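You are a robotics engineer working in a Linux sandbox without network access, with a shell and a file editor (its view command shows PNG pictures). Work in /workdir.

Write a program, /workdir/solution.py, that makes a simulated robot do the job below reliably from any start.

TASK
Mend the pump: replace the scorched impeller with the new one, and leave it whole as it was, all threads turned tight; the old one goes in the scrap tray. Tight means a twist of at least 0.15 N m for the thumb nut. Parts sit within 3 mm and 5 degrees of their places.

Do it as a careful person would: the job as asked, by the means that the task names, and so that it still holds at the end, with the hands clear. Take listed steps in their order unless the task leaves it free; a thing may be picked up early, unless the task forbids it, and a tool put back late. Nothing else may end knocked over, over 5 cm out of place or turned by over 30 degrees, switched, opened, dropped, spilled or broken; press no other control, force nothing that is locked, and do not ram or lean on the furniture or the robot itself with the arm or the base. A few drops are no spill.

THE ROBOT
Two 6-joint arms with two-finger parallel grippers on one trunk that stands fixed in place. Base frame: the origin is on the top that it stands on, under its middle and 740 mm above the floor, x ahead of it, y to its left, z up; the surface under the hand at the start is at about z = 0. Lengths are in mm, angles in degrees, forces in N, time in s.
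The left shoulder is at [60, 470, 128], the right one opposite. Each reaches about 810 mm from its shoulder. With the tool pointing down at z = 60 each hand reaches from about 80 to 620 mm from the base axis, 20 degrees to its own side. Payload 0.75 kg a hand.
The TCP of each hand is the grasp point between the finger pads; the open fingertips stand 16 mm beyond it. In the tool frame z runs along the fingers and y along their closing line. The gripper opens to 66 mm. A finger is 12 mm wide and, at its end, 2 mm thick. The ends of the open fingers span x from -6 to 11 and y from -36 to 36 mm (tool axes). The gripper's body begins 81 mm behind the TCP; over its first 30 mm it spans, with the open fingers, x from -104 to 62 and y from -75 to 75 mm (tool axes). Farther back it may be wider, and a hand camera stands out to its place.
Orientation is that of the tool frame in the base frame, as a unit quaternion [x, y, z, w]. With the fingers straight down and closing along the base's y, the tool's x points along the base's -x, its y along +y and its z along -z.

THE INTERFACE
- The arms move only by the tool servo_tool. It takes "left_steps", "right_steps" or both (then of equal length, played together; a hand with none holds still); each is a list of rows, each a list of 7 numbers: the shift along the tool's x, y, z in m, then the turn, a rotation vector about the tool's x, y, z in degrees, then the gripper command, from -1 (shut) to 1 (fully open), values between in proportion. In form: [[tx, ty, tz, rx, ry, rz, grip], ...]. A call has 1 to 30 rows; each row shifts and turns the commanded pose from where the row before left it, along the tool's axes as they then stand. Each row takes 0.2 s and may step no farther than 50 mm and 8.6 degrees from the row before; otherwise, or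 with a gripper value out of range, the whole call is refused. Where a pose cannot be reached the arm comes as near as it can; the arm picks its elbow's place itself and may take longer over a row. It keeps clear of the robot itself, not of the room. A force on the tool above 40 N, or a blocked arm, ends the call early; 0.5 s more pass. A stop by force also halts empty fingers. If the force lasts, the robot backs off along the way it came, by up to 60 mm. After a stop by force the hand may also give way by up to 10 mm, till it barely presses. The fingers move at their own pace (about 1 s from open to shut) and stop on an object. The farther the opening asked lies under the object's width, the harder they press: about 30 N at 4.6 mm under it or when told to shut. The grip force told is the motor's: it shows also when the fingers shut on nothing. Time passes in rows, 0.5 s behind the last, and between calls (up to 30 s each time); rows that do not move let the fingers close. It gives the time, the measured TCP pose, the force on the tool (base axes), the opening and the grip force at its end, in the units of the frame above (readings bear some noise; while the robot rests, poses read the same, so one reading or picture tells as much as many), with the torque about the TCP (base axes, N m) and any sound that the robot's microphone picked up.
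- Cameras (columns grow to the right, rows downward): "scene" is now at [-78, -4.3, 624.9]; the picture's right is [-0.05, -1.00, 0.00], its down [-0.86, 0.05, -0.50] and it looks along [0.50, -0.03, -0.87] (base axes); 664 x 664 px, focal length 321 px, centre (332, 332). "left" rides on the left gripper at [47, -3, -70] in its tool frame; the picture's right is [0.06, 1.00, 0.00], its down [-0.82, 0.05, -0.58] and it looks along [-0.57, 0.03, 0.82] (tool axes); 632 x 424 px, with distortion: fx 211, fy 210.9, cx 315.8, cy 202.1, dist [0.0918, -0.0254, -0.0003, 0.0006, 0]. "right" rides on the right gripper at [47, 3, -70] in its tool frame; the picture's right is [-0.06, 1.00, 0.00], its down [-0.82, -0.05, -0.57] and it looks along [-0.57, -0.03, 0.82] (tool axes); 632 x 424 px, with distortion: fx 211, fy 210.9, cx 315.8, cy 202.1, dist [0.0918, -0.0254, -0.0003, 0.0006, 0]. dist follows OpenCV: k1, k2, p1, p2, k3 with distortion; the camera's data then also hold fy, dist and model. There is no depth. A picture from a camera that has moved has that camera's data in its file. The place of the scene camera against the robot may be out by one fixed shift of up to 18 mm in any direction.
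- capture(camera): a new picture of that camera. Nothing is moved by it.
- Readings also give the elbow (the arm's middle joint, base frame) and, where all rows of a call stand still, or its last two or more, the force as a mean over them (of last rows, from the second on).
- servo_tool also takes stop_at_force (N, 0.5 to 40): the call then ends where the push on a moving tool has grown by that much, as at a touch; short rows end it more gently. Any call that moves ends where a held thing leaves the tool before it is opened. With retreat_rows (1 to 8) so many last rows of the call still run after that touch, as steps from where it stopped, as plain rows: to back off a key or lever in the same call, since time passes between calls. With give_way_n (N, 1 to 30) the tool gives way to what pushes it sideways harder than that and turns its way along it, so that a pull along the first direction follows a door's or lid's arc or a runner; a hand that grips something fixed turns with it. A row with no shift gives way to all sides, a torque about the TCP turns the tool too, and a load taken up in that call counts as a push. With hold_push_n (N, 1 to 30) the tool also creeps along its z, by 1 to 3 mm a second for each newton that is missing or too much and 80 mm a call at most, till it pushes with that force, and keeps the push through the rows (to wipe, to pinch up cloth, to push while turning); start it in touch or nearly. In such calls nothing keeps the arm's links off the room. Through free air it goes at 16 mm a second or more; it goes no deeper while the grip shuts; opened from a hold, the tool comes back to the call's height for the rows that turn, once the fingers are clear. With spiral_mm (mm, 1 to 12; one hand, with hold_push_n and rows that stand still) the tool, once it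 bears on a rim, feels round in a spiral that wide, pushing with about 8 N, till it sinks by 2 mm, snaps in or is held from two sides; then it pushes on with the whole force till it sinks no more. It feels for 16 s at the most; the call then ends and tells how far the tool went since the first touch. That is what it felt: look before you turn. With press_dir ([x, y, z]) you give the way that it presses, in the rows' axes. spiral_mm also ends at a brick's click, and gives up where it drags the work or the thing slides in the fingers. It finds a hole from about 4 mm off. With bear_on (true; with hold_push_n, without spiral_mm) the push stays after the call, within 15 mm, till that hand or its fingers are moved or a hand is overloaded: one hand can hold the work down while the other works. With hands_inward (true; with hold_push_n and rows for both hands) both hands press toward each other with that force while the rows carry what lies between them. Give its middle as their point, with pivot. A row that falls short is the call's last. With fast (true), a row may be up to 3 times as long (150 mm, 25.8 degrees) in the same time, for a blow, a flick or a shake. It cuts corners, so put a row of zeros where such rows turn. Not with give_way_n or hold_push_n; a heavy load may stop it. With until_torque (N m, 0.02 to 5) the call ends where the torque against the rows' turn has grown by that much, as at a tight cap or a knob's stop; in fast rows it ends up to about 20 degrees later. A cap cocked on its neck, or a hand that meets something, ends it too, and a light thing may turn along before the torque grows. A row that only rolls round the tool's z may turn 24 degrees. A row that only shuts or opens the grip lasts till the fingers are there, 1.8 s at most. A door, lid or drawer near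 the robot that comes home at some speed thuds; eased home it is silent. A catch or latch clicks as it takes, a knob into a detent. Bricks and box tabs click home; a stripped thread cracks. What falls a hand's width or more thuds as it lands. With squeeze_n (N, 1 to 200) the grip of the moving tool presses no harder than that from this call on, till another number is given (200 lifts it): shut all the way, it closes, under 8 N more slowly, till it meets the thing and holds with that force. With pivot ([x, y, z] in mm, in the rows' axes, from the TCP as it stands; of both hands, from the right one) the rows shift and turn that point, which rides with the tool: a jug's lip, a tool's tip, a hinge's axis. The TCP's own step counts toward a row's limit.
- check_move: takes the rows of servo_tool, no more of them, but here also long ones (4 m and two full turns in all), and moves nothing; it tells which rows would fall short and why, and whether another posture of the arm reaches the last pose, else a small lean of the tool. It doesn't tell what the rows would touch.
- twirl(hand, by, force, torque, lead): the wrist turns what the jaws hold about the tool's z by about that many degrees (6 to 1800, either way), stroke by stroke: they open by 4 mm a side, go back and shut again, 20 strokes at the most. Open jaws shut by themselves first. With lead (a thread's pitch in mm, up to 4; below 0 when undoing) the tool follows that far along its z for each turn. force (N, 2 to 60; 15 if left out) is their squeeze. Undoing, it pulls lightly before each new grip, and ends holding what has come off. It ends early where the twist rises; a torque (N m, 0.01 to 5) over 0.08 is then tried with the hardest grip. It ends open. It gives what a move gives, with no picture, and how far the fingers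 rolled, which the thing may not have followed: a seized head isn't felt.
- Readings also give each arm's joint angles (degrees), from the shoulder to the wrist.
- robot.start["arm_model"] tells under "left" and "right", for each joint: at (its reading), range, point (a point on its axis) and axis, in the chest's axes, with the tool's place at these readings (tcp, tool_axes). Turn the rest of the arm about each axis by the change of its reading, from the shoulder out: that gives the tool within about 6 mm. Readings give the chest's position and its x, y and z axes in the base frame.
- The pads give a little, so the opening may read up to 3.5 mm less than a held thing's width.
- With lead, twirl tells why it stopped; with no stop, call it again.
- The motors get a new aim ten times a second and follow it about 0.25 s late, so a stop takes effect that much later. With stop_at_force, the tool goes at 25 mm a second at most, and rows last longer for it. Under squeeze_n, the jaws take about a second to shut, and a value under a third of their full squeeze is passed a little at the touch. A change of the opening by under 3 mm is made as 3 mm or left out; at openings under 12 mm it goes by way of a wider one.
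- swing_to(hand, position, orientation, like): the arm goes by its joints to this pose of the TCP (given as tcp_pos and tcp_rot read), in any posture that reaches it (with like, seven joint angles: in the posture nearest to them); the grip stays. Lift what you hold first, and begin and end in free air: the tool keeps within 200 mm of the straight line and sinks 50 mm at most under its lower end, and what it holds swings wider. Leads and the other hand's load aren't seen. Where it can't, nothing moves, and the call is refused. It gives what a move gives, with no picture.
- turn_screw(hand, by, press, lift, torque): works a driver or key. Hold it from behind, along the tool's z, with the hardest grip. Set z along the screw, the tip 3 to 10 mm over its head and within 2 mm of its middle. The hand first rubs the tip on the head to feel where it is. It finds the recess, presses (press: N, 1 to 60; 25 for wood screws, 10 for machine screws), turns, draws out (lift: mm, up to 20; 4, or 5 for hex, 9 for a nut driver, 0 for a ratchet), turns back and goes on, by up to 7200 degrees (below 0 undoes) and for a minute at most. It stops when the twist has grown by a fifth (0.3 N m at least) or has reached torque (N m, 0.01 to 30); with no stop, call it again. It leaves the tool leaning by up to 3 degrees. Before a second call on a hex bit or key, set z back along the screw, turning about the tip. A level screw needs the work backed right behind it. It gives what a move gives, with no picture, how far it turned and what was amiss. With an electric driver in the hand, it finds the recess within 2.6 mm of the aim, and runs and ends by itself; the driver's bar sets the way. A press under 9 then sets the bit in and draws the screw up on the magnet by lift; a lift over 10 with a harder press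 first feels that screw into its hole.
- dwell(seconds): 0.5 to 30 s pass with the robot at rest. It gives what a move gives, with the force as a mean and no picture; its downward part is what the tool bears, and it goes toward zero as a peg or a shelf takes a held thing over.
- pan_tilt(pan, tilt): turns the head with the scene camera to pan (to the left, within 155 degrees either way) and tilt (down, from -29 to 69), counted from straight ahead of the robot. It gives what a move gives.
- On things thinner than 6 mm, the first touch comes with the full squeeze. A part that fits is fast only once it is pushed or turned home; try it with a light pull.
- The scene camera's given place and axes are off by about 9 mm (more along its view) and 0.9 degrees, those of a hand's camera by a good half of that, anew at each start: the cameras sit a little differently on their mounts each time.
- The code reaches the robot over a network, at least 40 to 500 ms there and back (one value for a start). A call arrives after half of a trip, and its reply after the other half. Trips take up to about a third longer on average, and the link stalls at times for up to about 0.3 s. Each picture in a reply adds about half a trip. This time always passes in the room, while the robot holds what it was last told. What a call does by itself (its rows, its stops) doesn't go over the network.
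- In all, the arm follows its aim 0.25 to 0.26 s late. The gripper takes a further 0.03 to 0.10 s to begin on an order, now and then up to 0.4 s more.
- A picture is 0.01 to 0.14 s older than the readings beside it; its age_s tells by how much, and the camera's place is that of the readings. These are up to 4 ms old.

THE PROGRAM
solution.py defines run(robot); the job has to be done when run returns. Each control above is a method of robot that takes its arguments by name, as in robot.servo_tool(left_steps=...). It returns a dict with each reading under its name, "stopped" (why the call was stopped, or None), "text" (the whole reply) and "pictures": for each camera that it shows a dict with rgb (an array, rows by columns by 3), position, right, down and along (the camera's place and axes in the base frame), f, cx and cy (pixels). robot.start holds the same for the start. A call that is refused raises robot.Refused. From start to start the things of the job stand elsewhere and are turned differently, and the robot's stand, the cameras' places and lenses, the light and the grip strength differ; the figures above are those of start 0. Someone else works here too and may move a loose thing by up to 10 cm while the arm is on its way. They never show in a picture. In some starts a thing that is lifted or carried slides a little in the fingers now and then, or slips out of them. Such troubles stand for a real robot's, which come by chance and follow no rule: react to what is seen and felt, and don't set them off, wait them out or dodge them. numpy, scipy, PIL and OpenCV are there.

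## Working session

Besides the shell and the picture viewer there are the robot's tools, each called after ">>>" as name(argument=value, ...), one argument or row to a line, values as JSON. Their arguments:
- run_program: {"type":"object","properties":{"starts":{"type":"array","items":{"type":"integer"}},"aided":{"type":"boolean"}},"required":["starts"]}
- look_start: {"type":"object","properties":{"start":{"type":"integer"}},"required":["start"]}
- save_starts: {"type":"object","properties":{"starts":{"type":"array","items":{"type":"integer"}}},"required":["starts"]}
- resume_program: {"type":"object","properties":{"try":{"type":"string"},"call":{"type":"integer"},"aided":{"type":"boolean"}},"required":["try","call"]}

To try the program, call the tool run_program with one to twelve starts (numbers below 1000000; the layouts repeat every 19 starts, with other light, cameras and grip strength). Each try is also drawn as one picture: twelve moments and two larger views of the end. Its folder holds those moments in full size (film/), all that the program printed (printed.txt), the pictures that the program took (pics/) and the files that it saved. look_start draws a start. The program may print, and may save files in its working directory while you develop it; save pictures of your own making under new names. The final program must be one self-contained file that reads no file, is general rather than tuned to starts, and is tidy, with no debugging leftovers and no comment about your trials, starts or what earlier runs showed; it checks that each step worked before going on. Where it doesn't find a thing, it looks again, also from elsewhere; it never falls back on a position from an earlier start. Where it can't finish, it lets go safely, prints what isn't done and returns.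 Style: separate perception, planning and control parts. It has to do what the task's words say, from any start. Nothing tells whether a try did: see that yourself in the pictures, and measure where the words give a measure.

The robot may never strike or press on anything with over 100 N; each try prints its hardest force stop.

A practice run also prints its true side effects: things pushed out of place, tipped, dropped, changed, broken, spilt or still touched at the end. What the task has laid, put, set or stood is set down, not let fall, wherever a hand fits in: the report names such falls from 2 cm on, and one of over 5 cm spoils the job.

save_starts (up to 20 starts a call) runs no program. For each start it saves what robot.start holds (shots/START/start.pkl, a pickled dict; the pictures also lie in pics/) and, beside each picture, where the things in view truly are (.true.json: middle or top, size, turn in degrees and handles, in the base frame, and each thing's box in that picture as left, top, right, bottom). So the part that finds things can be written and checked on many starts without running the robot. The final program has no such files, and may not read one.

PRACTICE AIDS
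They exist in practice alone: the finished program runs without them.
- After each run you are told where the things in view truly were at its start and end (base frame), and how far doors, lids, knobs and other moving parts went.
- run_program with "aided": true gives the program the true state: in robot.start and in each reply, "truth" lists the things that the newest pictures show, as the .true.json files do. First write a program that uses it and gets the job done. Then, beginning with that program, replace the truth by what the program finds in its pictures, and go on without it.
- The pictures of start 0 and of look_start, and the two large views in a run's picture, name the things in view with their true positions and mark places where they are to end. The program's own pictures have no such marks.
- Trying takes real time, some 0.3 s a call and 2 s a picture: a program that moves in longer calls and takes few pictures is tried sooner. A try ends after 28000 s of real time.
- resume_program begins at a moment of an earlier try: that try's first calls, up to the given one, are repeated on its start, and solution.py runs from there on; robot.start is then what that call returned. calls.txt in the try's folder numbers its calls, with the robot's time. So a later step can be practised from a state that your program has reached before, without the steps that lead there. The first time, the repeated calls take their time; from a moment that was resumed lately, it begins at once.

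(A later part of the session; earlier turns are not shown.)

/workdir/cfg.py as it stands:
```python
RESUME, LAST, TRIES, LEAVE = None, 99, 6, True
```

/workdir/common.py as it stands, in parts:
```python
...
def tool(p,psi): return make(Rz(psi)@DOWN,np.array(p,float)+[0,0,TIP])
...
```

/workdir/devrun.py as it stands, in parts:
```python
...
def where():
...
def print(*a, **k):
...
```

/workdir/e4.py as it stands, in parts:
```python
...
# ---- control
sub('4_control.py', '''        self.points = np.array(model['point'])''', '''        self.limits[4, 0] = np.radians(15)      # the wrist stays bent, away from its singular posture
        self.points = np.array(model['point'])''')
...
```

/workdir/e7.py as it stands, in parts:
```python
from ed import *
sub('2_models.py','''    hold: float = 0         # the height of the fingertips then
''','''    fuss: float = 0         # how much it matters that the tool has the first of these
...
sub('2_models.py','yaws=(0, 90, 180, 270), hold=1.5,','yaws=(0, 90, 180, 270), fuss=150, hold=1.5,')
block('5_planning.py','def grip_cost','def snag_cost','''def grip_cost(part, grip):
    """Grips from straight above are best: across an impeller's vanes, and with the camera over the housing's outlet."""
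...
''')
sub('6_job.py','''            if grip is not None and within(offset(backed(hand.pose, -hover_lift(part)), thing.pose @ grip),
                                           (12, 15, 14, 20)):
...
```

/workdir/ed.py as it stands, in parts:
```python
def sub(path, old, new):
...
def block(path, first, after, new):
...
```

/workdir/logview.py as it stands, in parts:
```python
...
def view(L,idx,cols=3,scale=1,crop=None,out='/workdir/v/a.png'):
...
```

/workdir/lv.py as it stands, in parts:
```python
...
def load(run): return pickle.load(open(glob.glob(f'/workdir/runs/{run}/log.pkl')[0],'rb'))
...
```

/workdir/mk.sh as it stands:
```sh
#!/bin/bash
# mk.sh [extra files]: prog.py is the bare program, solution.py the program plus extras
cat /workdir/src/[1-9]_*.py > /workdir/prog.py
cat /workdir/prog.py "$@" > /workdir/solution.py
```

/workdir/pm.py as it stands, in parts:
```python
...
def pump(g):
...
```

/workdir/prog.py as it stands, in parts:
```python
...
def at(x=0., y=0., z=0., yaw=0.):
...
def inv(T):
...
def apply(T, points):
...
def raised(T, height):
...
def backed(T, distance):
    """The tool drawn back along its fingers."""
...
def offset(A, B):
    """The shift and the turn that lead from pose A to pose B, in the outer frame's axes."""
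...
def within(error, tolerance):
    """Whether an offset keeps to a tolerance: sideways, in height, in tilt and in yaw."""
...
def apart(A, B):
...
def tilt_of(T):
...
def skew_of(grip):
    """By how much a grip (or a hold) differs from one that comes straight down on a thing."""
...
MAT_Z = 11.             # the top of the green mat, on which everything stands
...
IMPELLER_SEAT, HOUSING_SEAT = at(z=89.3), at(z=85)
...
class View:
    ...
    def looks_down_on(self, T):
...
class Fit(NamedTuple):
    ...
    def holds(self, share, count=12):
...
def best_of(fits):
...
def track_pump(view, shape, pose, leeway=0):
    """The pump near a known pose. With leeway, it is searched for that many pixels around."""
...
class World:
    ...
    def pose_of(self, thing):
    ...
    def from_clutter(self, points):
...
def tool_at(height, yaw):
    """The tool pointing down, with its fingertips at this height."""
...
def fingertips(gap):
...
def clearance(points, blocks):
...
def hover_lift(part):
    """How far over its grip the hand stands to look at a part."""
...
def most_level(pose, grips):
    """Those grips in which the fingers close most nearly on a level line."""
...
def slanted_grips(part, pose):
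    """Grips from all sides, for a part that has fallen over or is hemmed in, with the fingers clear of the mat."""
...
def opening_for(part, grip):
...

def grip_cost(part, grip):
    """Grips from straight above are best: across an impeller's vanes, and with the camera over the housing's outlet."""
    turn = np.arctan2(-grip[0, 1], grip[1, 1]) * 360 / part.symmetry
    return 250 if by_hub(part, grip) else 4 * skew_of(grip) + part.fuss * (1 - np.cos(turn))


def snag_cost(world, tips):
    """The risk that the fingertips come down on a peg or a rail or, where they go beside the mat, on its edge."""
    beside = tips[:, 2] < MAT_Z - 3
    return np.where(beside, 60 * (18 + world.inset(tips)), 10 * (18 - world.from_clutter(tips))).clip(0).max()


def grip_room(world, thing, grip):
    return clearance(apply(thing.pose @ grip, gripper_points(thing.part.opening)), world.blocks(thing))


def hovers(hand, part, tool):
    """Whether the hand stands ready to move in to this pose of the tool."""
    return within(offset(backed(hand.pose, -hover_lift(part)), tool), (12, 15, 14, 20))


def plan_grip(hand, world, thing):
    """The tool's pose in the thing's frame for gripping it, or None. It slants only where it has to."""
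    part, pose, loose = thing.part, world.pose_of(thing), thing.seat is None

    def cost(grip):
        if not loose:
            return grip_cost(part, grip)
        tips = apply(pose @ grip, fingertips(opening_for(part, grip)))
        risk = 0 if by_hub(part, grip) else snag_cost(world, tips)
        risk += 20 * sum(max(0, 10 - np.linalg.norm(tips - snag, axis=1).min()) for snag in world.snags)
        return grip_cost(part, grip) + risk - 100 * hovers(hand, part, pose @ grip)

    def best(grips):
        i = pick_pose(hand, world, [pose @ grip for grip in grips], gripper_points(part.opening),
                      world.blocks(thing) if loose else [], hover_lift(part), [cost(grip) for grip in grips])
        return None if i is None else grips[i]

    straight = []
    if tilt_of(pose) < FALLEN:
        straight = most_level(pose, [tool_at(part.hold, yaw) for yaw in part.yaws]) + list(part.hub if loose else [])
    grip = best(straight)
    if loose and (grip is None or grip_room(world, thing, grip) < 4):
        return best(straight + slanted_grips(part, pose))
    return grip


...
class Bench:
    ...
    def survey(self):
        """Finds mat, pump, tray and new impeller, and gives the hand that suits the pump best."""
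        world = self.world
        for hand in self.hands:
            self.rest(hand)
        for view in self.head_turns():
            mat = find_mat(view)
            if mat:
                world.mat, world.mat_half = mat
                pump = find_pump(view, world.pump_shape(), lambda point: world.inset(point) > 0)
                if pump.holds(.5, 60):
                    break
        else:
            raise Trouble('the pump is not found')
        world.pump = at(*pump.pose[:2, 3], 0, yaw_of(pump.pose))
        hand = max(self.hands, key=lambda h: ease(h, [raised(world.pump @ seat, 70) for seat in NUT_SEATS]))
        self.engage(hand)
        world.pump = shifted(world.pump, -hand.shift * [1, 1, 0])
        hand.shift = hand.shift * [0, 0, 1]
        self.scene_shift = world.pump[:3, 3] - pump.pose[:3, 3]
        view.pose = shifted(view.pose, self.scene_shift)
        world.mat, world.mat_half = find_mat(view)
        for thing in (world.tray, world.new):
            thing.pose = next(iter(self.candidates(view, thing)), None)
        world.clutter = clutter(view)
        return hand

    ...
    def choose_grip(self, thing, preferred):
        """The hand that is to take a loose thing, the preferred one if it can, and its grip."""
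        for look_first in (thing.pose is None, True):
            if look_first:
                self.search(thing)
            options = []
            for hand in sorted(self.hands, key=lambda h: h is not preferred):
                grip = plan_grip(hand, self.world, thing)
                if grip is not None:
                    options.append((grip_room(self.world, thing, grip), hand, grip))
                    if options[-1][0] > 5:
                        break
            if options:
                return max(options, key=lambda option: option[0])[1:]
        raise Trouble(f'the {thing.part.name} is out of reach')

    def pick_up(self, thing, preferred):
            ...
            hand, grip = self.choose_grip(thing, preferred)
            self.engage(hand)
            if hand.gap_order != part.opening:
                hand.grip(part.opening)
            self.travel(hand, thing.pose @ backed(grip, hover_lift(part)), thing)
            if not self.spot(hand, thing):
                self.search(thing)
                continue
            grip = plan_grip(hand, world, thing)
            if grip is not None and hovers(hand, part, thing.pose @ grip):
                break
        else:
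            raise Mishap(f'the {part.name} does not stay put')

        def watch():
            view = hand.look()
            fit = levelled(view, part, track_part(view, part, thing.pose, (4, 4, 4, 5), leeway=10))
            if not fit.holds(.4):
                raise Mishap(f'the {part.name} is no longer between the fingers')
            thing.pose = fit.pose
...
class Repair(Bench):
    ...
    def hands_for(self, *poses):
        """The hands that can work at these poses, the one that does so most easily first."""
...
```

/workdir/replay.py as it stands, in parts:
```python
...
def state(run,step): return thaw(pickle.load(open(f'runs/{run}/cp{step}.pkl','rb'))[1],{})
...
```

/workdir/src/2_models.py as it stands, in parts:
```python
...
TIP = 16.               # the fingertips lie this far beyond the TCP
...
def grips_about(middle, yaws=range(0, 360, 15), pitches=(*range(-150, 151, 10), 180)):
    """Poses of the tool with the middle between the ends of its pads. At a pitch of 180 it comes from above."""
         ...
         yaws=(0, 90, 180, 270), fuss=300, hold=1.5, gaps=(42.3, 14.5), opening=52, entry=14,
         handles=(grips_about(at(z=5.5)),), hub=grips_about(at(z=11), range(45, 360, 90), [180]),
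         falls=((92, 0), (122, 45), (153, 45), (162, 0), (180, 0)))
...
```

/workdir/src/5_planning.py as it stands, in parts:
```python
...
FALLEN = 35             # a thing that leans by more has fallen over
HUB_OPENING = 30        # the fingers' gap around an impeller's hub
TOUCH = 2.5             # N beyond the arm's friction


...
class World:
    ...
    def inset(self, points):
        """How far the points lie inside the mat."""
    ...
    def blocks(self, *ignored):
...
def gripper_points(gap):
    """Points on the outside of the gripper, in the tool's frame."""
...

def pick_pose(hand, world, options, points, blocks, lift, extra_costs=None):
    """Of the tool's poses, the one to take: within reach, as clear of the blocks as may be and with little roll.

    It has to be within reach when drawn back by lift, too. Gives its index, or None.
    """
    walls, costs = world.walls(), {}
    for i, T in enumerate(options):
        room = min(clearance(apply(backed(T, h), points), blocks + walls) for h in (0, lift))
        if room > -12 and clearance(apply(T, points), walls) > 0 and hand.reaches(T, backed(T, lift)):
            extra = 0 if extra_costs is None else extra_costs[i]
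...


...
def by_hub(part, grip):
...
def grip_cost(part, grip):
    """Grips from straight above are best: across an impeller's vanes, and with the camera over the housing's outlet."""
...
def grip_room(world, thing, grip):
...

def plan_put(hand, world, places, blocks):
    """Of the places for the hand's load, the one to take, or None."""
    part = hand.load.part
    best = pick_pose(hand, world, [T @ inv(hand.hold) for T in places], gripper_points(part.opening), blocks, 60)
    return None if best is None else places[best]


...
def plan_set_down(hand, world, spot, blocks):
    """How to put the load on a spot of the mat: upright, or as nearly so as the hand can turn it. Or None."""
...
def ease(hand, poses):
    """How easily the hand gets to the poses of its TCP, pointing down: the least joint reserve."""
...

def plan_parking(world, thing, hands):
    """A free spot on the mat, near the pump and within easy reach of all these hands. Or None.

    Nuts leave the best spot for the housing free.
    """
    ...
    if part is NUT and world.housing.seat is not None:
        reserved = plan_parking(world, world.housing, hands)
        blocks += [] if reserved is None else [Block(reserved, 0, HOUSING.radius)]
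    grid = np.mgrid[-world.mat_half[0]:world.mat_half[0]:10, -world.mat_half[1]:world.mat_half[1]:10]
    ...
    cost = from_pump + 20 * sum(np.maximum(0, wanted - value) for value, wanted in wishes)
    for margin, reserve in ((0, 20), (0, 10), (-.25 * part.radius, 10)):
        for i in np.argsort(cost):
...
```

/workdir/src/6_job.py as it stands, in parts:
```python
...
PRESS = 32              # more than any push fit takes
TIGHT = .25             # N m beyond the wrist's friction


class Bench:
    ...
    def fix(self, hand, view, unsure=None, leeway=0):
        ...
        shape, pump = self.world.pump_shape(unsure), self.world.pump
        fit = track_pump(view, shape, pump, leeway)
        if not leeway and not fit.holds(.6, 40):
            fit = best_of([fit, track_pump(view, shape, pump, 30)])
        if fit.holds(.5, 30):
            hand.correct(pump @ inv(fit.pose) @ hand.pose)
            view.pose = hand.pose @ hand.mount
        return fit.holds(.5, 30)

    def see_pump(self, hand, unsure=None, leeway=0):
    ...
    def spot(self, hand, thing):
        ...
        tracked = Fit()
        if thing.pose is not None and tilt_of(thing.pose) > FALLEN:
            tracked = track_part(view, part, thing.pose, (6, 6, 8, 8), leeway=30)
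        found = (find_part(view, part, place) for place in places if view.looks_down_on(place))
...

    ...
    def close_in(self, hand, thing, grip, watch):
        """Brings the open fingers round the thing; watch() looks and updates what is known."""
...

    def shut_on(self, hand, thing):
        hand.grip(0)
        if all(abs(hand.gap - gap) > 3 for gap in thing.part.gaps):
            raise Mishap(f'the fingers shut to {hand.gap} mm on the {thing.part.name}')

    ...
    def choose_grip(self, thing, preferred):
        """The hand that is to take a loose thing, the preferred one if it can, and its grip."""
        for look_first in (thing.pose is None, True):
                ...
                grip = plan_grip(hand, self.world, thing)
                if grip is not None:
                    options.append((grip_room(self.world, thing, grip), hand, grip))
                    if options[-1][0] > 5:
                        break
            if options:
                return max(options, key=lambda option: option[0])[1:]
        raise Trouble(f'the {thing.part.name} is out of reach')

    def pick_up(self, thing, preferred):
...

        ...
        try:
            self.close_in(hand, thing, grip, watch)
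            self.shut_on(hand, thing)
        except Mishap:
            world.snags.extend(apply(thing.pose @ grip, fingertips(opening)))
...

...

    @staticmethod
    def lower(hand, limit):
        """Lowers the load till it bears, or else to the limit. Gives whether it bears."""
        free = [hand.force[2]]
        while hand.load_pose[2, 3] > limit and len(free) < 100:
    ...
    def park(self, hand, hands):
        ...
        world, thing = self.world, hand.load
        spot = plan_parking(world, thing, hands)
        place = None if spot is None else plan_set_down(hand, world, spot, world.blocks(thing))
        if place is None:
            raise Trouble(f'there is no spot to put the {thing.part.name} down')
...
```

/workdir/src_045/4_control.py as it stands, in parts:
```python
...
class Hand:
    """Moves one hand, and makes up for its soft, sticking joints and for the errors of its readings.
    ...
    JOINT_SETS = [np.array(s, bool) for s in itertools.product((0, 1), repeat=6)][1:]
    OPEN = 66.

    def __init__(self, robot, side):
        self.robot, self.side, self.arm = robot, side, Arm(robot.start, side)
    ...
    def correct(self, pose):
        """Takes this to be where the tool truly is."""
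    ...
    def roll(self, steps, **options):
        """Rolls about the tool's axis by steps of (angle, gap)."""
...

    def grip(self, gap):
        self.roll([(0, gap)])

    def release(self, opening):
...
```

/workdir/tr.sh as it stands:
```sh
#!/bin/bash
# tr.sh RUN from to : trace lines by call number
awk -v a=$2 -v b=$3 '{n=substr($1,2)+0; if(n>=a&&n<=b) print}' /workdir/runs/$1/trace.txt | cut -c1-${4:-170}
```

View /workdir/v/a.png

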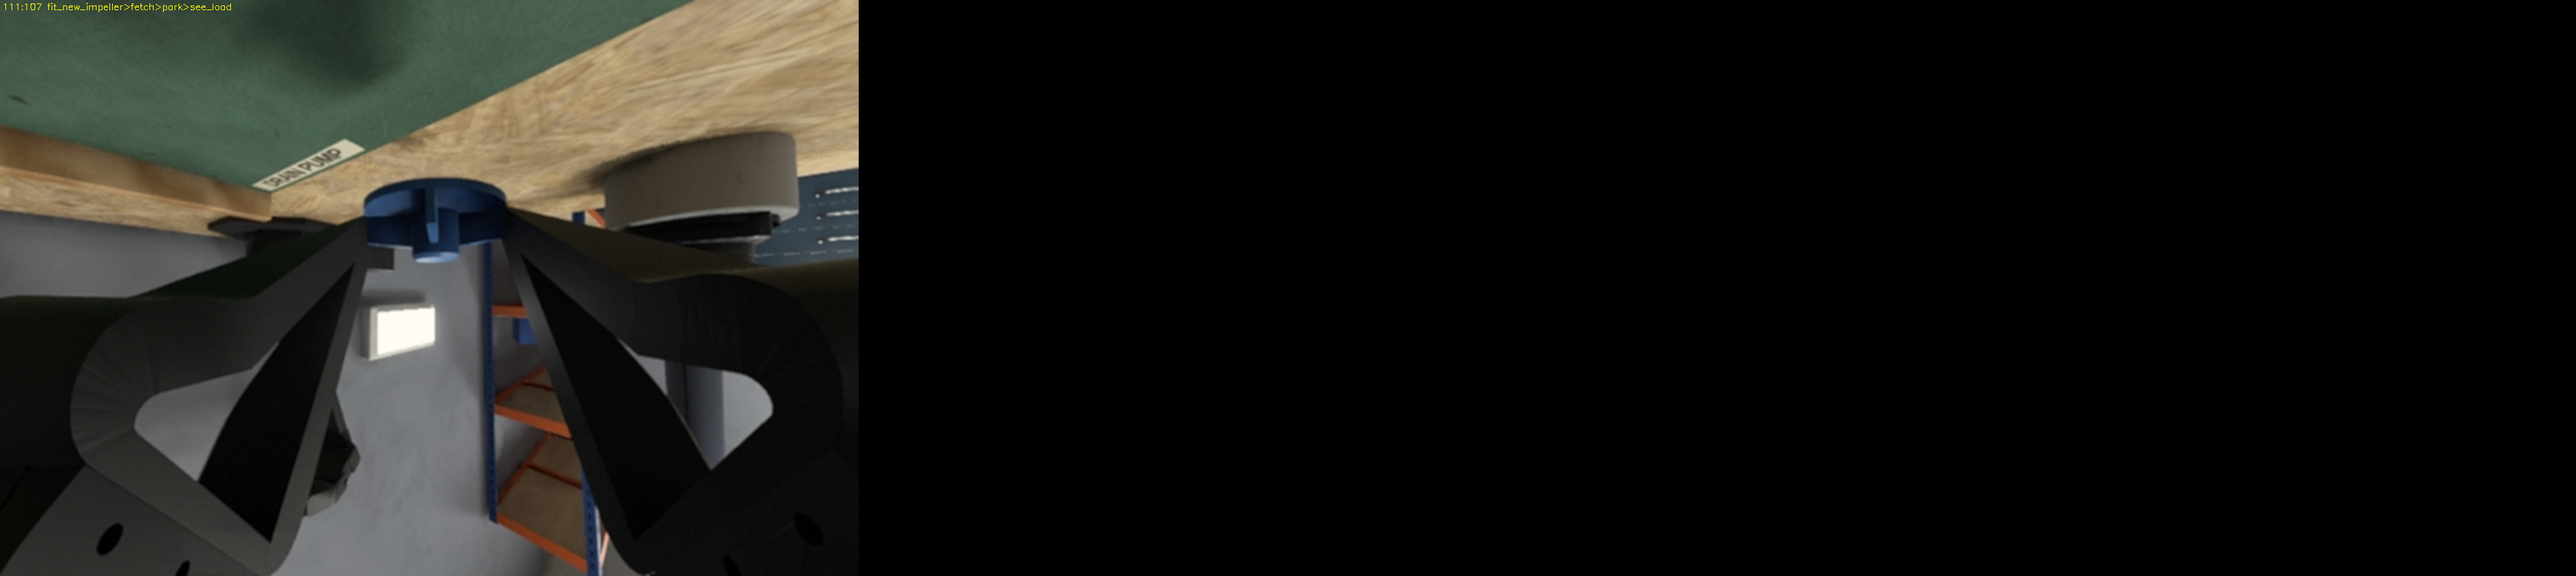

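```bash
cd /workdir && rm -rf src_052 && cp -r src src_052 && cat > e1.py <<'E'
from ed import *
sub('2_models.py', "hub=grips_about(at(z=11), range(45, 360, 90), [180])", "hub=grips_about(at(z=16), range(45, 360, 90), [180])")
sub('4_control.py', """    def grip(self, gap):
        self.roll([(0, gap)])
""", """    def grip(self, gap, squeeze=FULL_SQUEEZE):
        self.roll([(0, gap)], squeeze_n=squeeze)
""")
sub('4_control.py', """    OPEN = 66.
""", """    OPEN = 66.
    FULL_SQUEEZE = 200
""")
sub('5_planning.py', """HUB_OPENING = 30        # the fingers' gap around an impeller's hub
""", """HUB_OPENING = 30        # the fingers' gap around an impeller's hub
HUB_SQUEEZE = 10        # N; squeezed hard, fingers may wedge between the vanes
""")
sub('5_planning.py', '''def pick_pose(hand, world, options, points, blocks, lift, extra_costs=None):
    """Of the tool's poses, the one to take: within reach, as clear of the blocks as may be and with little roll.

    It has to be within reach when drawn back by lift, too. Gives its index, or None.
    """''', '''def pick_pose(hand, world, options, points, blocks, lift, extra_costs=None, least_room=-12):
    """Of the tool's poses, the one to take: within reach, as clear of the blocks as may be and with little roll.

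    It has to be within reach when drawn back by lift, too. Gives its index, or None.
    """''')
sub('5_planning.py', "if room > -12 and clearance", "if room > least_room and clearance")
sub('5_planning.py', '''def plan_put(hand, world, places, blocks):
    """Of the places for the hand's load, the one to take, or None."""
    part = hand.load.part
    best = pick_pose(hand, world, [T @ inv(hand.hold) for T in places], gripper_points(part.opening), blocks, 60)
''', '''def plan_put(hand, world, places, blocks):
    """Of the places for the hand's load, the one to take, or None."""
    tools, points = [T @ inv(hand.hold) for T in places], gripper_points(hand.load.part.opening)
    best = pick_pose(hand, world, tools, points, blocks, 60, least_room=3)
''')
sub('5_planning.py', '''def plan_parking(world, thing, hands):
    """A free spot on the mat, near the pump and within easy reach of all these hands. Or None.
''', '''def parking_spots(world, thing, hands):
    """Free spots on the mat within easy reach of all these hands, the best first: roomy and near the pump.
''')
sub('5_planning.py', '''        reserved = plan_parking(world, world.housing, hands)
''', '''        reserved = next(parking_spots(world, world.housing, hands), None)
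''')
block('5_planning.py', "    for margin, reserve in ((0, 20), (0, 10)", None, '''    given = []
    for margin, reserve in ((0, 20), (0, 10), (-.25 * part.radius, 10)):
        for i in np.argsort(cost):
            spot = at(*spots[i])
            if min(inset[i], room[i] - 10, tidy[i] - 4) < margin or any(apart(spot, other) < 50 for other in given):
                continue
            if all(ease(hand, [raised(spot, part.hold + TIP + h) for h in (0, 70)]) > reserve for hand in hands):
                given.append(spot)
                yield spot


''')
sub('6_job.py', '''        spot = plan_parking(world, thing, hands)
        place = None if spot is None else plan_set_down(hand, world, spot, world.blocks(thing))
''', '''        places = (plan_set_down(hand, world, spot, world.blocks(thing)) for spot in parking_spots(world, thing, hands))
        place = next((T for T in places if T is not None), None)
''')
sub('6_job.py', '''        fit = track_pump(view, shape, pump, leeway)
        if not leeway and not fit.holds(.6, 40):
            fit = best_of([fit, track_pump(view, shape, pump, 30)])
        if fit.holds(.5, 30):
            hand.correct(pump @ inv(fit.pose) @ hand.pose)
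            view.pose = hand.pose @ hand.mount
        return fit.holds(.5, 30)
''', '''        fits = [track_pump(view, shape, pump, leeway)]
        if not leeway and not fits[0].holds(.6, 40):
            fits.append(track_pump(view, shape, pump, 30))
        fits = [fit for fit in fits if fit.holds(.5, 30)]
        if fits:
            hand.correct(pump @ inv(best_of(fits).pose) @ hand.pose)
            view.pose = hand.pose @ hand.mount
        return bool(fits)
''')
sub('6_job.py', '''        if thing.pose is not None and tilt_of(thing.pose) > FALLEN:
            tracked''', '''        if thing.pose is not None and (tilt_of(thing.pose) > FALLEN or not view.looks_down_on(thing.pose)):
            tracked''')
sub('6_job.py', '''    def shut_on(self, hand, thing):
        hand.grip(0)
''', '''    @staticmethod
    def shut_on(hand, thing, squeeze=Hand.FULL_SQUEEZE):
        hand.grip(0, squeeze)
''')
sub('6_job.py', '''            self.close_in(hand, thing, grip, watch)
            self.shut_on(hand, thing)
''', '''            self.close_in(hand, thing, grip, watch)
            self.shut_on(hand, thing, HUB_SQUEEZE if by_hub(part, grip) else hand.FULL_SQUEEZE)
''')
sub('6_job.py', '''        """The hand that is to take a loose thing, the preferred one if it can, and its grip."""''', '''        """The hand that is to take a loose thing, and its grip. The other hand needs a clearly better one."""''')
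sub('6_job.py', '''                if grip is not None:
                    options.append((grip_room(self.world, thing, grip), hand, grip))
                    if options[-1][0] > 5:
                        break
            if options:
                return max(options, key=lambda option: option[0])[1:]
''', '''                if grip is not None:
                    cost = grip_cost(thing.part, grip) + 30 * max(0, 6 - grip_room(self.world, thing, grip))
                    options.append((cost + HANDOVER * (hand is not preferred), hand, grip))
                    if cost < HANDOVER:
                        break
            if options:
                return min(options, key=lambda option: option[0])[1:]
''')
sub('6_job.py', '''TIGHT = .25             # N m beyond the wrist's friction
''', '''TIGHT = .25             # N m beyond the wrist's friction
HANDOVER = 100          # what it costs, in the units of grip_cost, to take a thing with the other hand
''')
E
python e1.py && sed -i "s/^spy(G, 'plan_parking'.*$/spy(G, 'plan_set_down', after=lambda r, b, h, w, s, *a: say('parking', s[:3, 3], None if r is None else round(tilt_of(r))))/" devrun.py && ./mk.sh && python -c "import prog" && tail -30 src/5_planning.py; grep -n plan_parking *.py | grep -v '^solution\|^prog'
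```

```text
    Nuts leave the best spot for the housing free.
    """
    part, blocks = thing.part, world.blocks(thing)
    if part is NUT and world.housing.seat is not None:
        reserved = next(parking_spots(world, world.housing, hands), None)
        blocks += [] if reserved is None else [Block(reserved, 0, HOUSING.radius)]
    grid = np.mgrid[-world.mat_half[0]:world.mat_half[0]:10, -world.mat_half[1]:world.mat_half[1]:10]
    spots = apply(world.mat, np.pad(grid.reshape(2, -1).T, ((0, 0), (0, 1))))
    if world.tray.pose is not None:
        blocks.append(Block(world.tray.pose, 0, half=(60, 48)))
    for hand in hands:
        spots = spots[np.hypot(*(spots - hand.arm.points[0])[:, :2].T) < hand.arm.span]
    inset = world.inset(spots) - part.radius
    room = np.min([block.distances(spots) for block in blocks], 0) - part.radius
    tidy = world.from_clutter(spots) - part.radius
    from_pump = np.hypot(*(spots - world.pump[:3, 3])[:, :2].T)
    wishes = (inset, 40), (room, 42), (tidy, 25), (from_pump, 150)
    cost = from_pump + 20 * sum(np.maximum(0, wanted - value) for value, wanted in wishes)
    given = []
    for margin, reserve in ((0, 20), (0, 10), (-.25 * part.radius, 10)):
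        for i in np.argsort(cost):
            spot = at(*spots[i])
            if min(inset[i], room[i] - 10, tidy[i] - 4) < margin or any(apart(spot, other) < 50 for other in given):
                continue
            if all(ease(hand, [raised(spot, part.hold + TIP + h) for h in (0, 70)]) > reserve for hand in hands):
                given.append(spot)
                yield spot


e1.py:35:sub('5_planning.py', '''def plan_parking(world, thing, hands):
e1.py:40:sub('5_planning.py', '''        reserved = plan_parking(world, world.housing, hands)
e1.py:55:sub('6_job.py', '''        spot = plan_parking(world, thing, hands)
t13.py:15:        p=plan_parking(w,t,[hand]);t.seat=None;t.pose=p;o.append(p[:2,3]-[0,w.pump[1,3]])
t13.py:18:    rl=plan_parking(w,w.new,b.hands);rl=rl if rl is None else rl[:2,3]-[0,w.pump[1,3]]
t39.py:14:        h.load,h.hold=th,inv(g);spot=plan_parking(w,th,[b.worker]);p=plan_set_down(h,w,spot,w.blocks(th))
```

```bash
cd /workdir && cat > cfg_r.py <<'E'
LAST, TRIES, LEAVE = 99, 6, False
RESUME = [('052_start111', 6, 7), ('045_start98', 6, 7), ('036_start71', 6, 7)]
E
./mk.sh devrun.py cfg_r.py && for r in 052_start111 045_start98 036_start71; do grep -o "6 fit the new impeller call [0-9]*" runs/$r/printed.txt; done
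```

```text
6 fit the new impeller call 303
6 fit the new impeller call 294
6 fit the new impeller call 322
```

>>> resume_program(
  try="052_start111",
  call=303,
  aided=true,
)

```text
start 111: the program ran to its end; ended at 734 s after 110 calls; force stops 0; side effects: none; picture: runs/054_start111/film.png
truly, at the start (base frame, mm): pump housing middle [273.0, -80.0, 113.0], turned -90.0 degrees; new impeller middle [159.0, -28.0, 13.0], turned 77.0 degrees; thumb nut middle [327.0, -80.0, 118.0], turned -90.0 degrees; thumb nut middle [259.0, -36.0, 118.0], turned -90.0 degrees; thumb nut middle [259.0, -123.0, 118.0], turned -90.0 degrees; pump scrap top [281.0, -295.0, 15.0], turned -90.0 degrees; scrap tray middle [281.0, -295.0, 25.0], turned -90.0 degrees; pump motor middle [280.0, -80.0, 67.0], turned -90.0 degrees; pump leaflet middle [613.0, -329.0, 133.0], turned -89.0 degrees; pump job board middle [341.0, -80.0, 17.0], turned -90.0 degrees
truly, at the end (base frame, mm): pump housing middle [406.0, -178.0, 39.0], turned -121.0 degrees; new impeller middle [278.0, -82.0, 98.0], turned 91.0 degrees; thumb nut middle [427.0, -53.0, 18.0], turned -39.0 degrees; thumb nut middle [454.0, -368.0, 18.0], turned -35.0 degrees; thumb nut middle [397.0, -371.0, 18.0], turned 158.0 degrees; scorched impeller middle [277.0, -295.0, 24.0], turned -90.0 degrees; pump scrap top [281.0, -295.0, 15.0], turned -90.0 degrees; pump motor middle [279.0, -82.0, 67.0], turned -90.0 degrees; pump job board middle [341.0, -80.0, 17.0], turned -90.0 degrees; scrap tray middle [281.0, -295.0, 25.0], turned -90.0 degrees; pump leaflet middle [613.0, -329.0, 133.0], turned -89.0 degrees
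RESUMING 052_start111 6
6 fit the new impeller call 303 | DONE 733.4 130
   (call 413, pic 27)
```

```bash
cd /workdir && ./tr.sh 054_start111 303 375 200 | grep -v "push\|track\|colour" | head -70
```

```text
[303 t0 p-1] ===== 6 fit the new impeller 
[303 t0 p-1] PICK_UP
[303 t0 p-1] ENGAGE
[303 t0 p-1] REST
[304 t585 p-1]   follow 10 r tip [ 268.4  -391.18  231.23] F[ 0.   0.6 -2.3] gap 52.3 err [-1.8  -1.32  1.22] j [ 22. -27. 112.  -2.  93.  24.]
[305 t586 p-1]   roll 1 (0, 14) True twist 0.0 l tip [265.15 391.24 233.72] F[ 0.8 -1.5  1.4] gap 14.3
[307 t588 p0]   roll 1 (0, 40) True twist 0.03 l tip [265.14 391.45 233.6 ] F[-0.4  0.3  0.6] gap 40.3
[309 t590 p1]   roll 1 (0, 66.0) True twist 0.01 l tip [265.15 391.57 233.69] F[-0.4  0.   0.5] gap 66.0
[310 t590 p2] fingers 0.95 [ 3.36  2.64  7.13 -0.28 -0.09  0.35]
[311 t596 p2]   follow 21 l tip [282.4  -20.69 161.39] F[-2.1  5.7 -1.4] gap 66.0 err [-0.04 -0.22 -6.61] j [ 66.  44.  31.  -1. 105.  65.]
[312 t596 p3]     pump 70 0.78 185 [ 8.54 -5.42 -4.95  1.09 -4.08 -1.3 ]
[313 t598 p3]   roll 1 (0, 52) True twist -0.04 l tip [284.11 -12.53 165.61] F[-2.2  6.8 -2.3] gap 52.0
[314 t602 p3]   follow 15 l tip [165.14 -25.59  52.67] F[1.  0.4 1.3] gap 52.0 err [ 2.69  3.49 -7.34] j [ 80.  37.  66.  -5.  78. -21.]
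[315 t602 p4]     find new impeller 0.7 96 [161.58 -28.77   0.38  -0.04   0.29 165.85]
[315 t602 p4] ENGAGE
[315 t602 p4] REST
[316 t611 p4]   follow 24 l tip [267.33 388.92 232.69] F[ 0.7  0.1 -2.5] gap 52.0 err [-3.01 -0.88  2.68] j [ 26. -29. 114.  -3.  90.  24.]
[317 t616 p4]   follow 21 r tip [165.99 -29.59  53.72] F[-0.9 -4.7  1. ] gap 52.3 err [ 1.33 -2.57 -5.65] j [77. 25. 86. -2. 71. 50.]
[318 t616 p5]     find new impeller 0.85 117 [162.85 -28.87  -0.88  -0.02  -0.12  77.87]
[319 t619 p5]   roll 1 (0, 30) True twist 0.0 r tip [164.9  -29.02  52.94] F[-0.2 -3.5 -1.2] gap 30.4
[319 t619 p5] CLOSE_IN
[320 t621 p5]   follow 6 r tip [166.52 -28.55  28.93] F[0.5 1.3 1.9] gap 30.4 err [ 0.69 -1.28 -3.21] j [77. 27. 88. -2. 67. 48.]
[325 t627 p5]   settle 5 [-0.32  0.11 -0.1  -0.36  0.21  0.21] [ 0.5  1.5 -1.3]
[327 t630 p6]   follow 6 r tip [165.82 -24.75  13.15] F[0.6 1.7 2. ] gap 30.4 err [0.92 2.06 3.59] j [77. 28. 89. -2. 63. 48.]
[334 t637 p6]   settle 7 [ 0.51  0.17  0.65 -0.29  0.19 -0.17] [0.  1.9 0.4]
[337 t640 p7]   roll 1 (0, 0) True twist 0.01 r tip [165.42 -26.98  10.14] F[-0.2  0.   0.9] gap 14.8
[338 t642 p7]   follow 5 r tip [164.59 -27.77  37.25] F[-0.5 -0.3 -1.2] gap 14.8 err [-0.81 -0.66 -2.89] j [77. 26. 87. -2. 68. 48.]
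[339 t642 p8] PARK
[339 t642 p8] parking [226.81  62.01  11.  ] 0
[340 t646 p8]   follow 8 r tip [228.6   63.11  52.12] F[-1.2 -6.  -1.2] gap 14.8 err [-1.17  0.39 -1.36] j [73. 50. 42. -1. 90. 59.]
[341 t646 p9] SET_DOWN
[342 t649 p9]   follow 4 r tip [230.79  63.49  36.24] F[0.9 0.8 1.8] gap 14.0 err [ 0.79  0.6  -0.12] j [72. 51. 43.  0. 88. 58.]
[349 t656 p9]   roll 1 (0, 52) True twist 0.01 r tip [230.5   62.86  21.63] F[2.2 4.5 0.5] gap 52.0
[350 t659 p9]   follow 8 r tip [230.03  62.54  62.55] F[-1.9 -4.9 -1.9] gap 52.0 err [-0.4  -0.17 -6.59] j [72. 51. 38.  0. 94. 58.]
[351 t659 p10]     find new impeller 0.85 117 [227.83  62.5    9.73  -0.1   -0.2   59.93]
[351 t659 p10] PICK_UP
[351 t659 p10] ENGAGE
[351 t659 p10] REST
[352 t663 p10]   follow 7 r tip [226.84  62.36  55.53] F[2.5 8.  0.9] gap 52.0 err [-0.8  -0.08 -3.19] j [ 73.  48.  45.  -2.  88. 105.]
[353 t663 p11]     find new impeller 0.81 110 [227.82  62.37  10.41  -0.08   0.09 149.81]
[353 t663 p11] CLOSE_IN
[354 t667 p11]   follow 6 r tip [228.15  62.5   35.62] F[-0.8  0.6  1.7] gap 52.0 err [0.4  0.07 2.22] j [ 73.  48.  48.  -1.  85. 106.]
[355 t668 p11]   settle 1 [ 0.59  0.16  1.32  0.12  0.17 -0.06] [-0.5 -3.   1.1]
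[357 t670 p12]   follow 6 r tip [227.36  62.57  12.04] F[0.6 0.4 0.5] gap 52.0 err [-0.37  0.08 -0.05] j [ 73.  50.  50.  -1.  81. 106.]
[357 t670 p12]   settle 0 [-0.37  0.08 -0.05 -0.04  0.26 -0.01] [0.6 0.4 0.5]
[360 t674 p13]   roll 1 (0, 0) True twist 0.0 r tip [227.49  62.41  11.22] F[1.6 4.3 2.5] gap 42.6
[361 t676 p13]   follow 5 r tip [227.25  62.49  37.32] F[-0.3 -0.3 -1.9] gap 42.9 err [-0.21  0.15 -3.9 ] j [ 73.  49.  47.  -1.  86. 106.]
[362 t676 p14] INSERT
[363 t680 p14]   follow 15 r tip [282.2  -81.78 125.43] F[0.2 1.1 1.3] gap 42.6 err [-0.19 -0.9  -0.3 ] j [61. 19. 81. -2. 81. 63.]
[364 t680 p15]     pump 40 0.78 153 [-0.97 -2.22  0.43 -0.03 -0.07 -0.03]
[364 t680 p15]   load [  1.28   1.19 124.18] tilt 2.7 err [-0.   0.3 -0.3]
[366 t683 p15]   settle 2 [-0.37  0.06  0.5   0.49 -0.18  0.14] [0.3 1.5 0.8]
[367 t683 p16]     pump 0 0.81 154 [-0.22  0.32 -0.26  0.1   0.06 -0.  ]
[367 t683 p16]   load [ -0.18   0.12 123.92] tilt 0.4 err [0.1 0.1 0.4]
[368 t686 p16]   follow 6 r tip [281.59 -80.88 115.59] F[-0.4  1.   2.3] gap 42.6 err [-0.46 -0.15  2.34] j [62. 18. 85. -4. 76. 67.]
[369 t686 p17]     pump 0 0.82 166 [ 0.3   0.48  0.13  0.07 -0.09  0.01]
[369 t686 p17]   load [ -0.48  -0.36 114.51] tilt 0.4 err [-0.2 -0.4  0. ]
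[371 t687 p18]     pump 0 0.8 165 [-0.06 -0.4  -0.15 -0.02  0.05  0.02]
[371 t687 p18]   load [ -0.23   0.03 111.72] tilt 0.4 err [ 0.  -0.   0.2]
[373 t689 p19]     pump 0 0.84 174 [ 0.06  0.1  -0.06  0.04  0.01  0.05]
[373 t689 p19]   load [ -0.44  -0.49 109.07] tilt 0.5 err [-0.2 -0.5  0.6]
[375 t691 p20]     pump 0 0.8 168 [-0.03 -0.17  0.23 -0.08 -0.05 -0.02]
[375 t691 p20]   load [ -0.11  -0.2  106.28] tilt 0.7 err [ 0.1 -0.3 -0.2]
```

>>> resume_program(
  try="045_start98",
  call=294,
  aided=true,
)

```text
start 98: the program ran to its end; ended at 631 s after 105 calls; force stops 0; side effects: none; picture: runs/055_start98/film.png
truly, at the start (base frame, mm): pump housing middle [273.0, -130.0, 113.0], turned -90.0 degrees; new impeller middle [158.0, -56.0, 13.0], turned -51.0 degrees; thumb nut middle [327.0, -130.0, 118.0], turned -90.0 degrees; thumb nut middle [259.0, -87.0, 118.0], turned -90.0 degrees; thumb nut middle [259.0, -174.0, 118.0], turned -90.0 degrees; pump scrap top [281.0, -345.0, 15.0], turned -90.0 degrees; scrap tray middle [281.0, -345.0, 25.0], turned -90.0 degrees; pump leaflet middle [611.0, -400.0, 133.0], turned -90.0 degrees; pump motor middle [280.0, -130.0, 67.0], turned -90.0 degrees; pump job board middle [341.0, -130.0, 17.0], turned -90.0 degrees
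truly, at the end (base frame, mm): pump housing middle [400.0, -229.0, 39.0], turned -121.0 degrees; new impeller middle [279.0, -131.0, 98.0], turned -90.0 degrees; thumb nut middle [384.0, -23.0, 18.0], turned 151.0 degrees; thumb nut middle [426.0, -91.0, 18.0], turned -13.0 degrees; thumb nut middle [317.0, 16.0, 18.0], turned 43.0 degrees; scorched impeller middle [285.0, -348.0, 24.0], turned -90.0 degrees; pump scrap top [281.0, -345.0, 15.0], turned -90.0 degrees; pump motor middle [280.0, -131.0, 67.0], turned -90.0 degrees; pump job board middle [341.0, -130.0, 17.0], turned -90.0 degrees; scrap tray middle [281.0, -345.0, 25.0], turned -90.0 degrees; pump leaflet middle [611.0, -400.0, 133.0], turned -90.0 degrees
RESUMING 045_start98 6
6 fit the new impeller call 294 | DONE 630.6 120
   (call 399, pic 26)
```

>>> resume_program(
  try="036_start71",
  call=322,
  aided=true,
)

```text
start 71: the program ran to its end; ended at 655 s after 73 calls; force stops 0; side effects: none; picture: runs/056_start71/film.png
truly, at the start (base frame, mm): pump housing middle [273.0, 20.0, 113.0], turned -90.0 degrees; new impeller middle [163.0, -43.0, 14.0], turned -61.0 degrees; thumb nut middle [327.0, 20.0, 118.0], turned -90.0 degrees; thumb nut middle [259.0, 63.0, 118.0], turned -90.0 degrees; thumb nut middle [259.0, -24.0, 118.0], turned -90.0 degrees; scorched impeller middle [279.0, 20.0, 98.0], turned -90.0 degrees; pump scrap top [281.0, -195.0, 15.0], turned -90.0 degrees; pump motor middle [280.0, 20.0, 67.0], turned -90.0 degrees; scrap tray middle [281.0, -195.0, 25.0], turned -90.0 degrees; pump job board middle [341.0, 20.0, 17.0], turned -90.0 degrees; pump leaflet middle [611.0, -250.0, 133.0], turned -90.0 degrees
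truly, at the end (base frame, mm): pump housing middle [358.0, 192.0, 39.0], turned -59.0 degrees; new impeller middle [277.0, 18.0, 98.0], turned 1.0 degrees; thumb nut middle [415.0, 85.0, 18.0], turned -157.0 degrees; thumb nut middle [243.0, 204.0, 18.0], turned -169.0 degrees; thumb nut middle [273.0, 274.0, 18.0], turned -173.0 degrees; scorched impeller middle [280.0, -192.0, 24.0], turned -88.0 degrees; pump scrap top [281.0, -195.0, 15.0], turned -90.0 degrees; pump motor middle [278.0, 18.0, 67.0], turned -89.0 degrees; pump job board middle [341.0, 20.0, 17.0], turned -90.0 degrees; scrap tray middle [281.0, -195.0, 25.0], turned -90.0 degrees; pump leaflet middle [611.0, -250.0, 133.0], turned -90.0 degrees
RESUMING 036_start71 6
6 fit the new impeller call 322 | DONE 654.6 92
   (call 395, pic 17)
```

```bash
cd /workdir && cat > e2.py <<'E'
from ed import *
block('5_planning.py', "def grip_cost(part, grip):", "def plan_put(", '''def snag_cost(world, tips):
    """The risk that the fingertips come down on a peg or a rail or, where they go beside the mat, on its edge."""
    beside = tips[:, 2] < MAT_Z - 3
    return np.where(beside, 60 * (18 + world.inset(tips)), 10 * (18 - world.from_clutter(tips))).clip(0).max()


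def grip_room(world, thing, grip):
    return clearance(apply(thing.pose @ grip, gripper_points(thing.part.opening)), world.blocks(thing))


def hovers(hand, part, tool):
    """Whether the hand stands ready to move in to this pose of the tool."""
    return within(offset(backed(hand.pose, -hover_lift(part)), tool), (12, 15, 14, 20))


def grip_cost(hand, world, thing, grip):
    """Grips from straight above are best: across an impeller's vanes, and with the camera over the housing's outlet.

    At a loose thing the risk of snagging counts too, and the grip for which the hand stands ready is favoured.
    """
    part, hub = thing.part, by_hub(thing.part, grip)
    turn = np.arctan2(-grip[0, 1], grip[1, 1]) * 360 / part.symmetry
    cost = 250 if hub else 4 * skew_of(grip) + part.fuss * (1 - np.cos(turn))
    if thing.seat is not None:
        return cost
    tips = apply(thing.pose @ grip, fingertips(opening_for(part, grip)))
    risk = 0 if hub else snag_cost(world, tips)
    risk += 20 * sum(max(0, 10 - np.linalg.norm(tips - snag, axis=1).min()) for snag in world.snags)
    return cost + risk - 100 * hovers(hand, part, thing.pose @ grip)


def plan_grip(hand, world, thing):
    """The tool's pose in the thing's frame for gripping it, or None. It slants only where it has to."""
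    part, pose, loose = thing.part, world.pose_of(thing), thing.seat is None

    def best(grips):
        costs = [grip_cost(hand, world, thing, grip) for grip in grips]
        i = pick_pose(hand, world, [pose @ grip for grip in grips], gripper_points(part.opening),
                      world.blocks(thing) if loose else [], hover_lift(part), costs)
        return None if i is None else grips[i]

    straight = []
    if tilt_of(pose) < FALLEN:
        straight = most_level(pose, [tool_at(part.hold, yaw) for yaw in part.yaws]) + list(part.hub if loose else [])
    grip = best(straight)
    if loose and (grip is None or grip_room(world, thing, grip) < 4):
        return best(straight + slanted_grips(part, pose))
    return grip


''')
sub('6_job.py', '''        for look_first in (thing.pose is None, True):
''', '''        world = self.world
        for look_first in (thing.pose is None, True):
''')
sub('6_job.py', '''                grip = plan_grip(hand, self.world, thing)
                if grip is not None:
                    cost = grip_cost(thing.part, grip) + 30 * max(0, 6 - grip_room(self.world, thing, grip))
''', '''                grip = plan_grip(hand, world, thing)
                if grip is not None:
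                    cost = grip_cost(hand, world, thing, grip) + 30 * max(0, 6 - grip_room(world, thing, grip))
''')
E
python e2.py && ./mk.sh && python -c "import prog" && awk 'length>120' prog.py; cat > t48.py <<'E'
from replay import *
import time
for d in sorted(glob.glob('runs/052_*')+glob.glob('runs/045_*')+glob.glob('runs/036_*')):
    run=d[5:]
    if not glob.glob(d+'/cp6.pkl'): continue
    b=state(run,6);w=b.world;w.snags=[]
    for x in b.hands: x.arm.limits[4,0]=np.radians(15)
    if w.new.pose is None: continue
    pref=b.hands_for(w.pump@IMPELLER_SEAT)[0];t=time.time()
    h,g=b.choose_grip(w.new,pref)
    print(run,int(run.split('start')[1])%19,w.new.pose[:2,3],'pref',pref.side,'->',h.side,'hub' if by_hub(w.new.part,g) else 'skew %.0f'%skew_of(g),'cost %.0f'%grip_cost(h,w,w.new,g),'%.1fs'%(time.time()-t))
E
python t48.py
```

```text
036_start67 10 [203.  134.8] pref right -> left skew 0 cost 49 9.1s
036_start68 11 [193.9 158.6] pref left -> left skew 0 cost 66 0.3s
036_start69 12 [223.5 180.3] pref left -> left skew 0 cost 0 0.3s
036_start70 13 [258. 244.] pref left -> left skew 0 cost 0 0.4s
036_start71 14 [166.  -39.7] pref left -> left hub cost 250 0.5s
036_start72 15 [192.4 147.5] pref right -> left skew 0 cost 169 8.8s
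036_start73 16 [161.5 -27.2] pref right -> right skew 0 cost 166 1.0s
036_start75 18 [181.2 127.7] pref left -> left skew 0 cost 167 7.7s
036_start77 1 [197.3 129. ] pref right -> left skew 0 cost 163 7.2s
036_start78 2 [195.7  82.1] pref right -> right skew 0 cost 172 0.6s
045_start100 5 [248.8 162.7] pref left -> left skew 0 cost 0 0.3s
045_start83 7 [232.1 129.2] pref left -> right skew 30 cost 120 8.2s
045_start89 13 [258.7 242.3] pref left -> left skew 0 cost 0 0.4s
045_start92 16 [160.7 -28.7] pref right -> right skew 0 cost 178 0.9s
045_start93 17 [280.5 203.4] pref left -> left skew 0 cost 52 0.7s
045_start94 18 [187.4 126.9] pref left -> left skew 0 cost 165 9.1s
045_start95 0 [229.6 230.8] pref left -> left skew 0 cost 0 0.3s
045_start96 1 [197.1 129.3] pref right -> left skew 0 cost 41 9.1s
045_start97 2 [196.   80.8] pref right -> right skew 0 cost 171 0.6s
045_start98 3 [156.2 -54.7] pref right -> right skew 0 cost 171 0.7s
045_start99 4 [162.8  73.2] pref left -> left skew 0 cost 169 0.6s
052_start101 6 [227.6  55.6] pref right -> right skew 0 cost 3 0.4s
052_start102 7 [242.1 127.5] pref left -> left skew 0 cost 0 0.4s
052_start103 8 [157.1 100.6] pref left -> left skew 0 cost 172 9.6s
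052_start104 9 [170.1 -24.1] pref left -> left hub cost 250 1.0s
052_start105 10 [199.9 132.1] pref right -> left skew 0 cost 64 9.7s
052_start106 11 [199.6 152.6] pref left -> left skew 0 cost 113 8.1s
052_start107 12 [223.8 180.3] pref left -> left skew 0 cost 1 0.7s
052_start108 13 [267.3 243.8] pref left -> left skew 0 cost 0 0.5s
052_start109 14 [165.6 -38.1] pref left -> left hub cost 250 0.5s
052_start111 16 [162.4 -29.4] pref right -> right hub cost 250 0.9s
052_start117 3 [157.6 -55.2] pref right -> right skew 0 cost 173 0.8s
052_start91 15 [192.7 146.6] pref right -> left skew 0 cost 98 8.5s
```

```bash
cd /workdir && cat > t49.py <<'E'
from replay import *
import time
for run in '036_start67 036_start72 036_start75 036_start77 045_start83 045_start94 045_start96 052_start103 052_start105 052_start106 052_start91'.split():
    b=state(run,6);w=b.world;w.snags=[]
    for x in b.hands: x.arm.limits[4,0]=np.radians(15)
    out=[]
    for h in b.hands:
        g=plan_grip(h,w,w.new)
        out.append(f'{h.side}: None' if g is None else f"{h.side}: {'hub' if by_hub(w.new.part,g) else 'skew %.0f'%skew_of(g)} cost {grip_cost(h,w,w.new,g):.0f} room {grip_room(w,w.new,g):.0f}")
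    tr=open(f'runs/{run}/trace.txt').read().split('===== 6')[1].split('===== 7')[0]
    print(run,[h.side for h in b.hands_for(w.pump@IMPELLER_SEAT)],out,[l.split(' tip')[0][-1] for l in tr.split('\n') if 'roll 1 (0, 0)' in l],tr.count('PARK'))
E
python t49.py
```

```text
036_start67 ['right', 'left'] ['left: skew 0 cost 49 room 52', 'right: skew 30 cost 181 room 53'] ['l', 'l'] 0
036_start72 ['right', 'left'] ['left: skew 0 cost 169 room 28', 'right: skew 30 cost 295 room 39'] ['l', 'l'] 0
036_start75 ['left', 'right'] ['left: skew 0 cost 167 room 31', 'right: skew 30 cost 443 room 18'] ['l', 'l'] 0
036_start77 ['right'] ['left: skew 0 cost 163 room 47', 'right: skew 30 cost 289 room 66'] ['l', 'r', 'r'] 1
045_start83 ['left', 'right'] ['left: hub cost 250 room 14', 'right: skew 30 cost 120 room 7'] ['l', 'l'] 0
045_start94 ['left', 'right'] ['left: skew 0 cost 165 room 25', 'right: skew 30 cost 437 room 23'] ['l', 'l'] 0
045_start96 ['right'] ['left: skew 0 cost 41 room 79', 'right: skew 30 cost 286 room 47'] ['r', 'r', 'r'] 1
052_start103 ['left', 'right'] ['left: skew 0 cost 172 room 32', 'right: skew 30 cost 295 room 15'] ['l', 'l'] 0
052_start105 ['right', 'left'] ['left: skew 0 cost 64 room 47', 'right: skew 30 cost 294 room 37'] ['r', 'r', 'r', 'r'] 2
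052_start106 ['left', 'right'] ['left: skew 0 cost 113 room 22', 'right: skew 30 cost 445 room 8'] ['l', 'l'] 0
052_start91 ['right', 'left'] ['left: skew 0 cost 98 room 51', 'right: skew 30 cost 297 room 39'] ['r', 'r', 'r'] 1
```

```bash
cd /workdir && ./mk.sh devrun.py cfg.py
```

```text
(no output)
```

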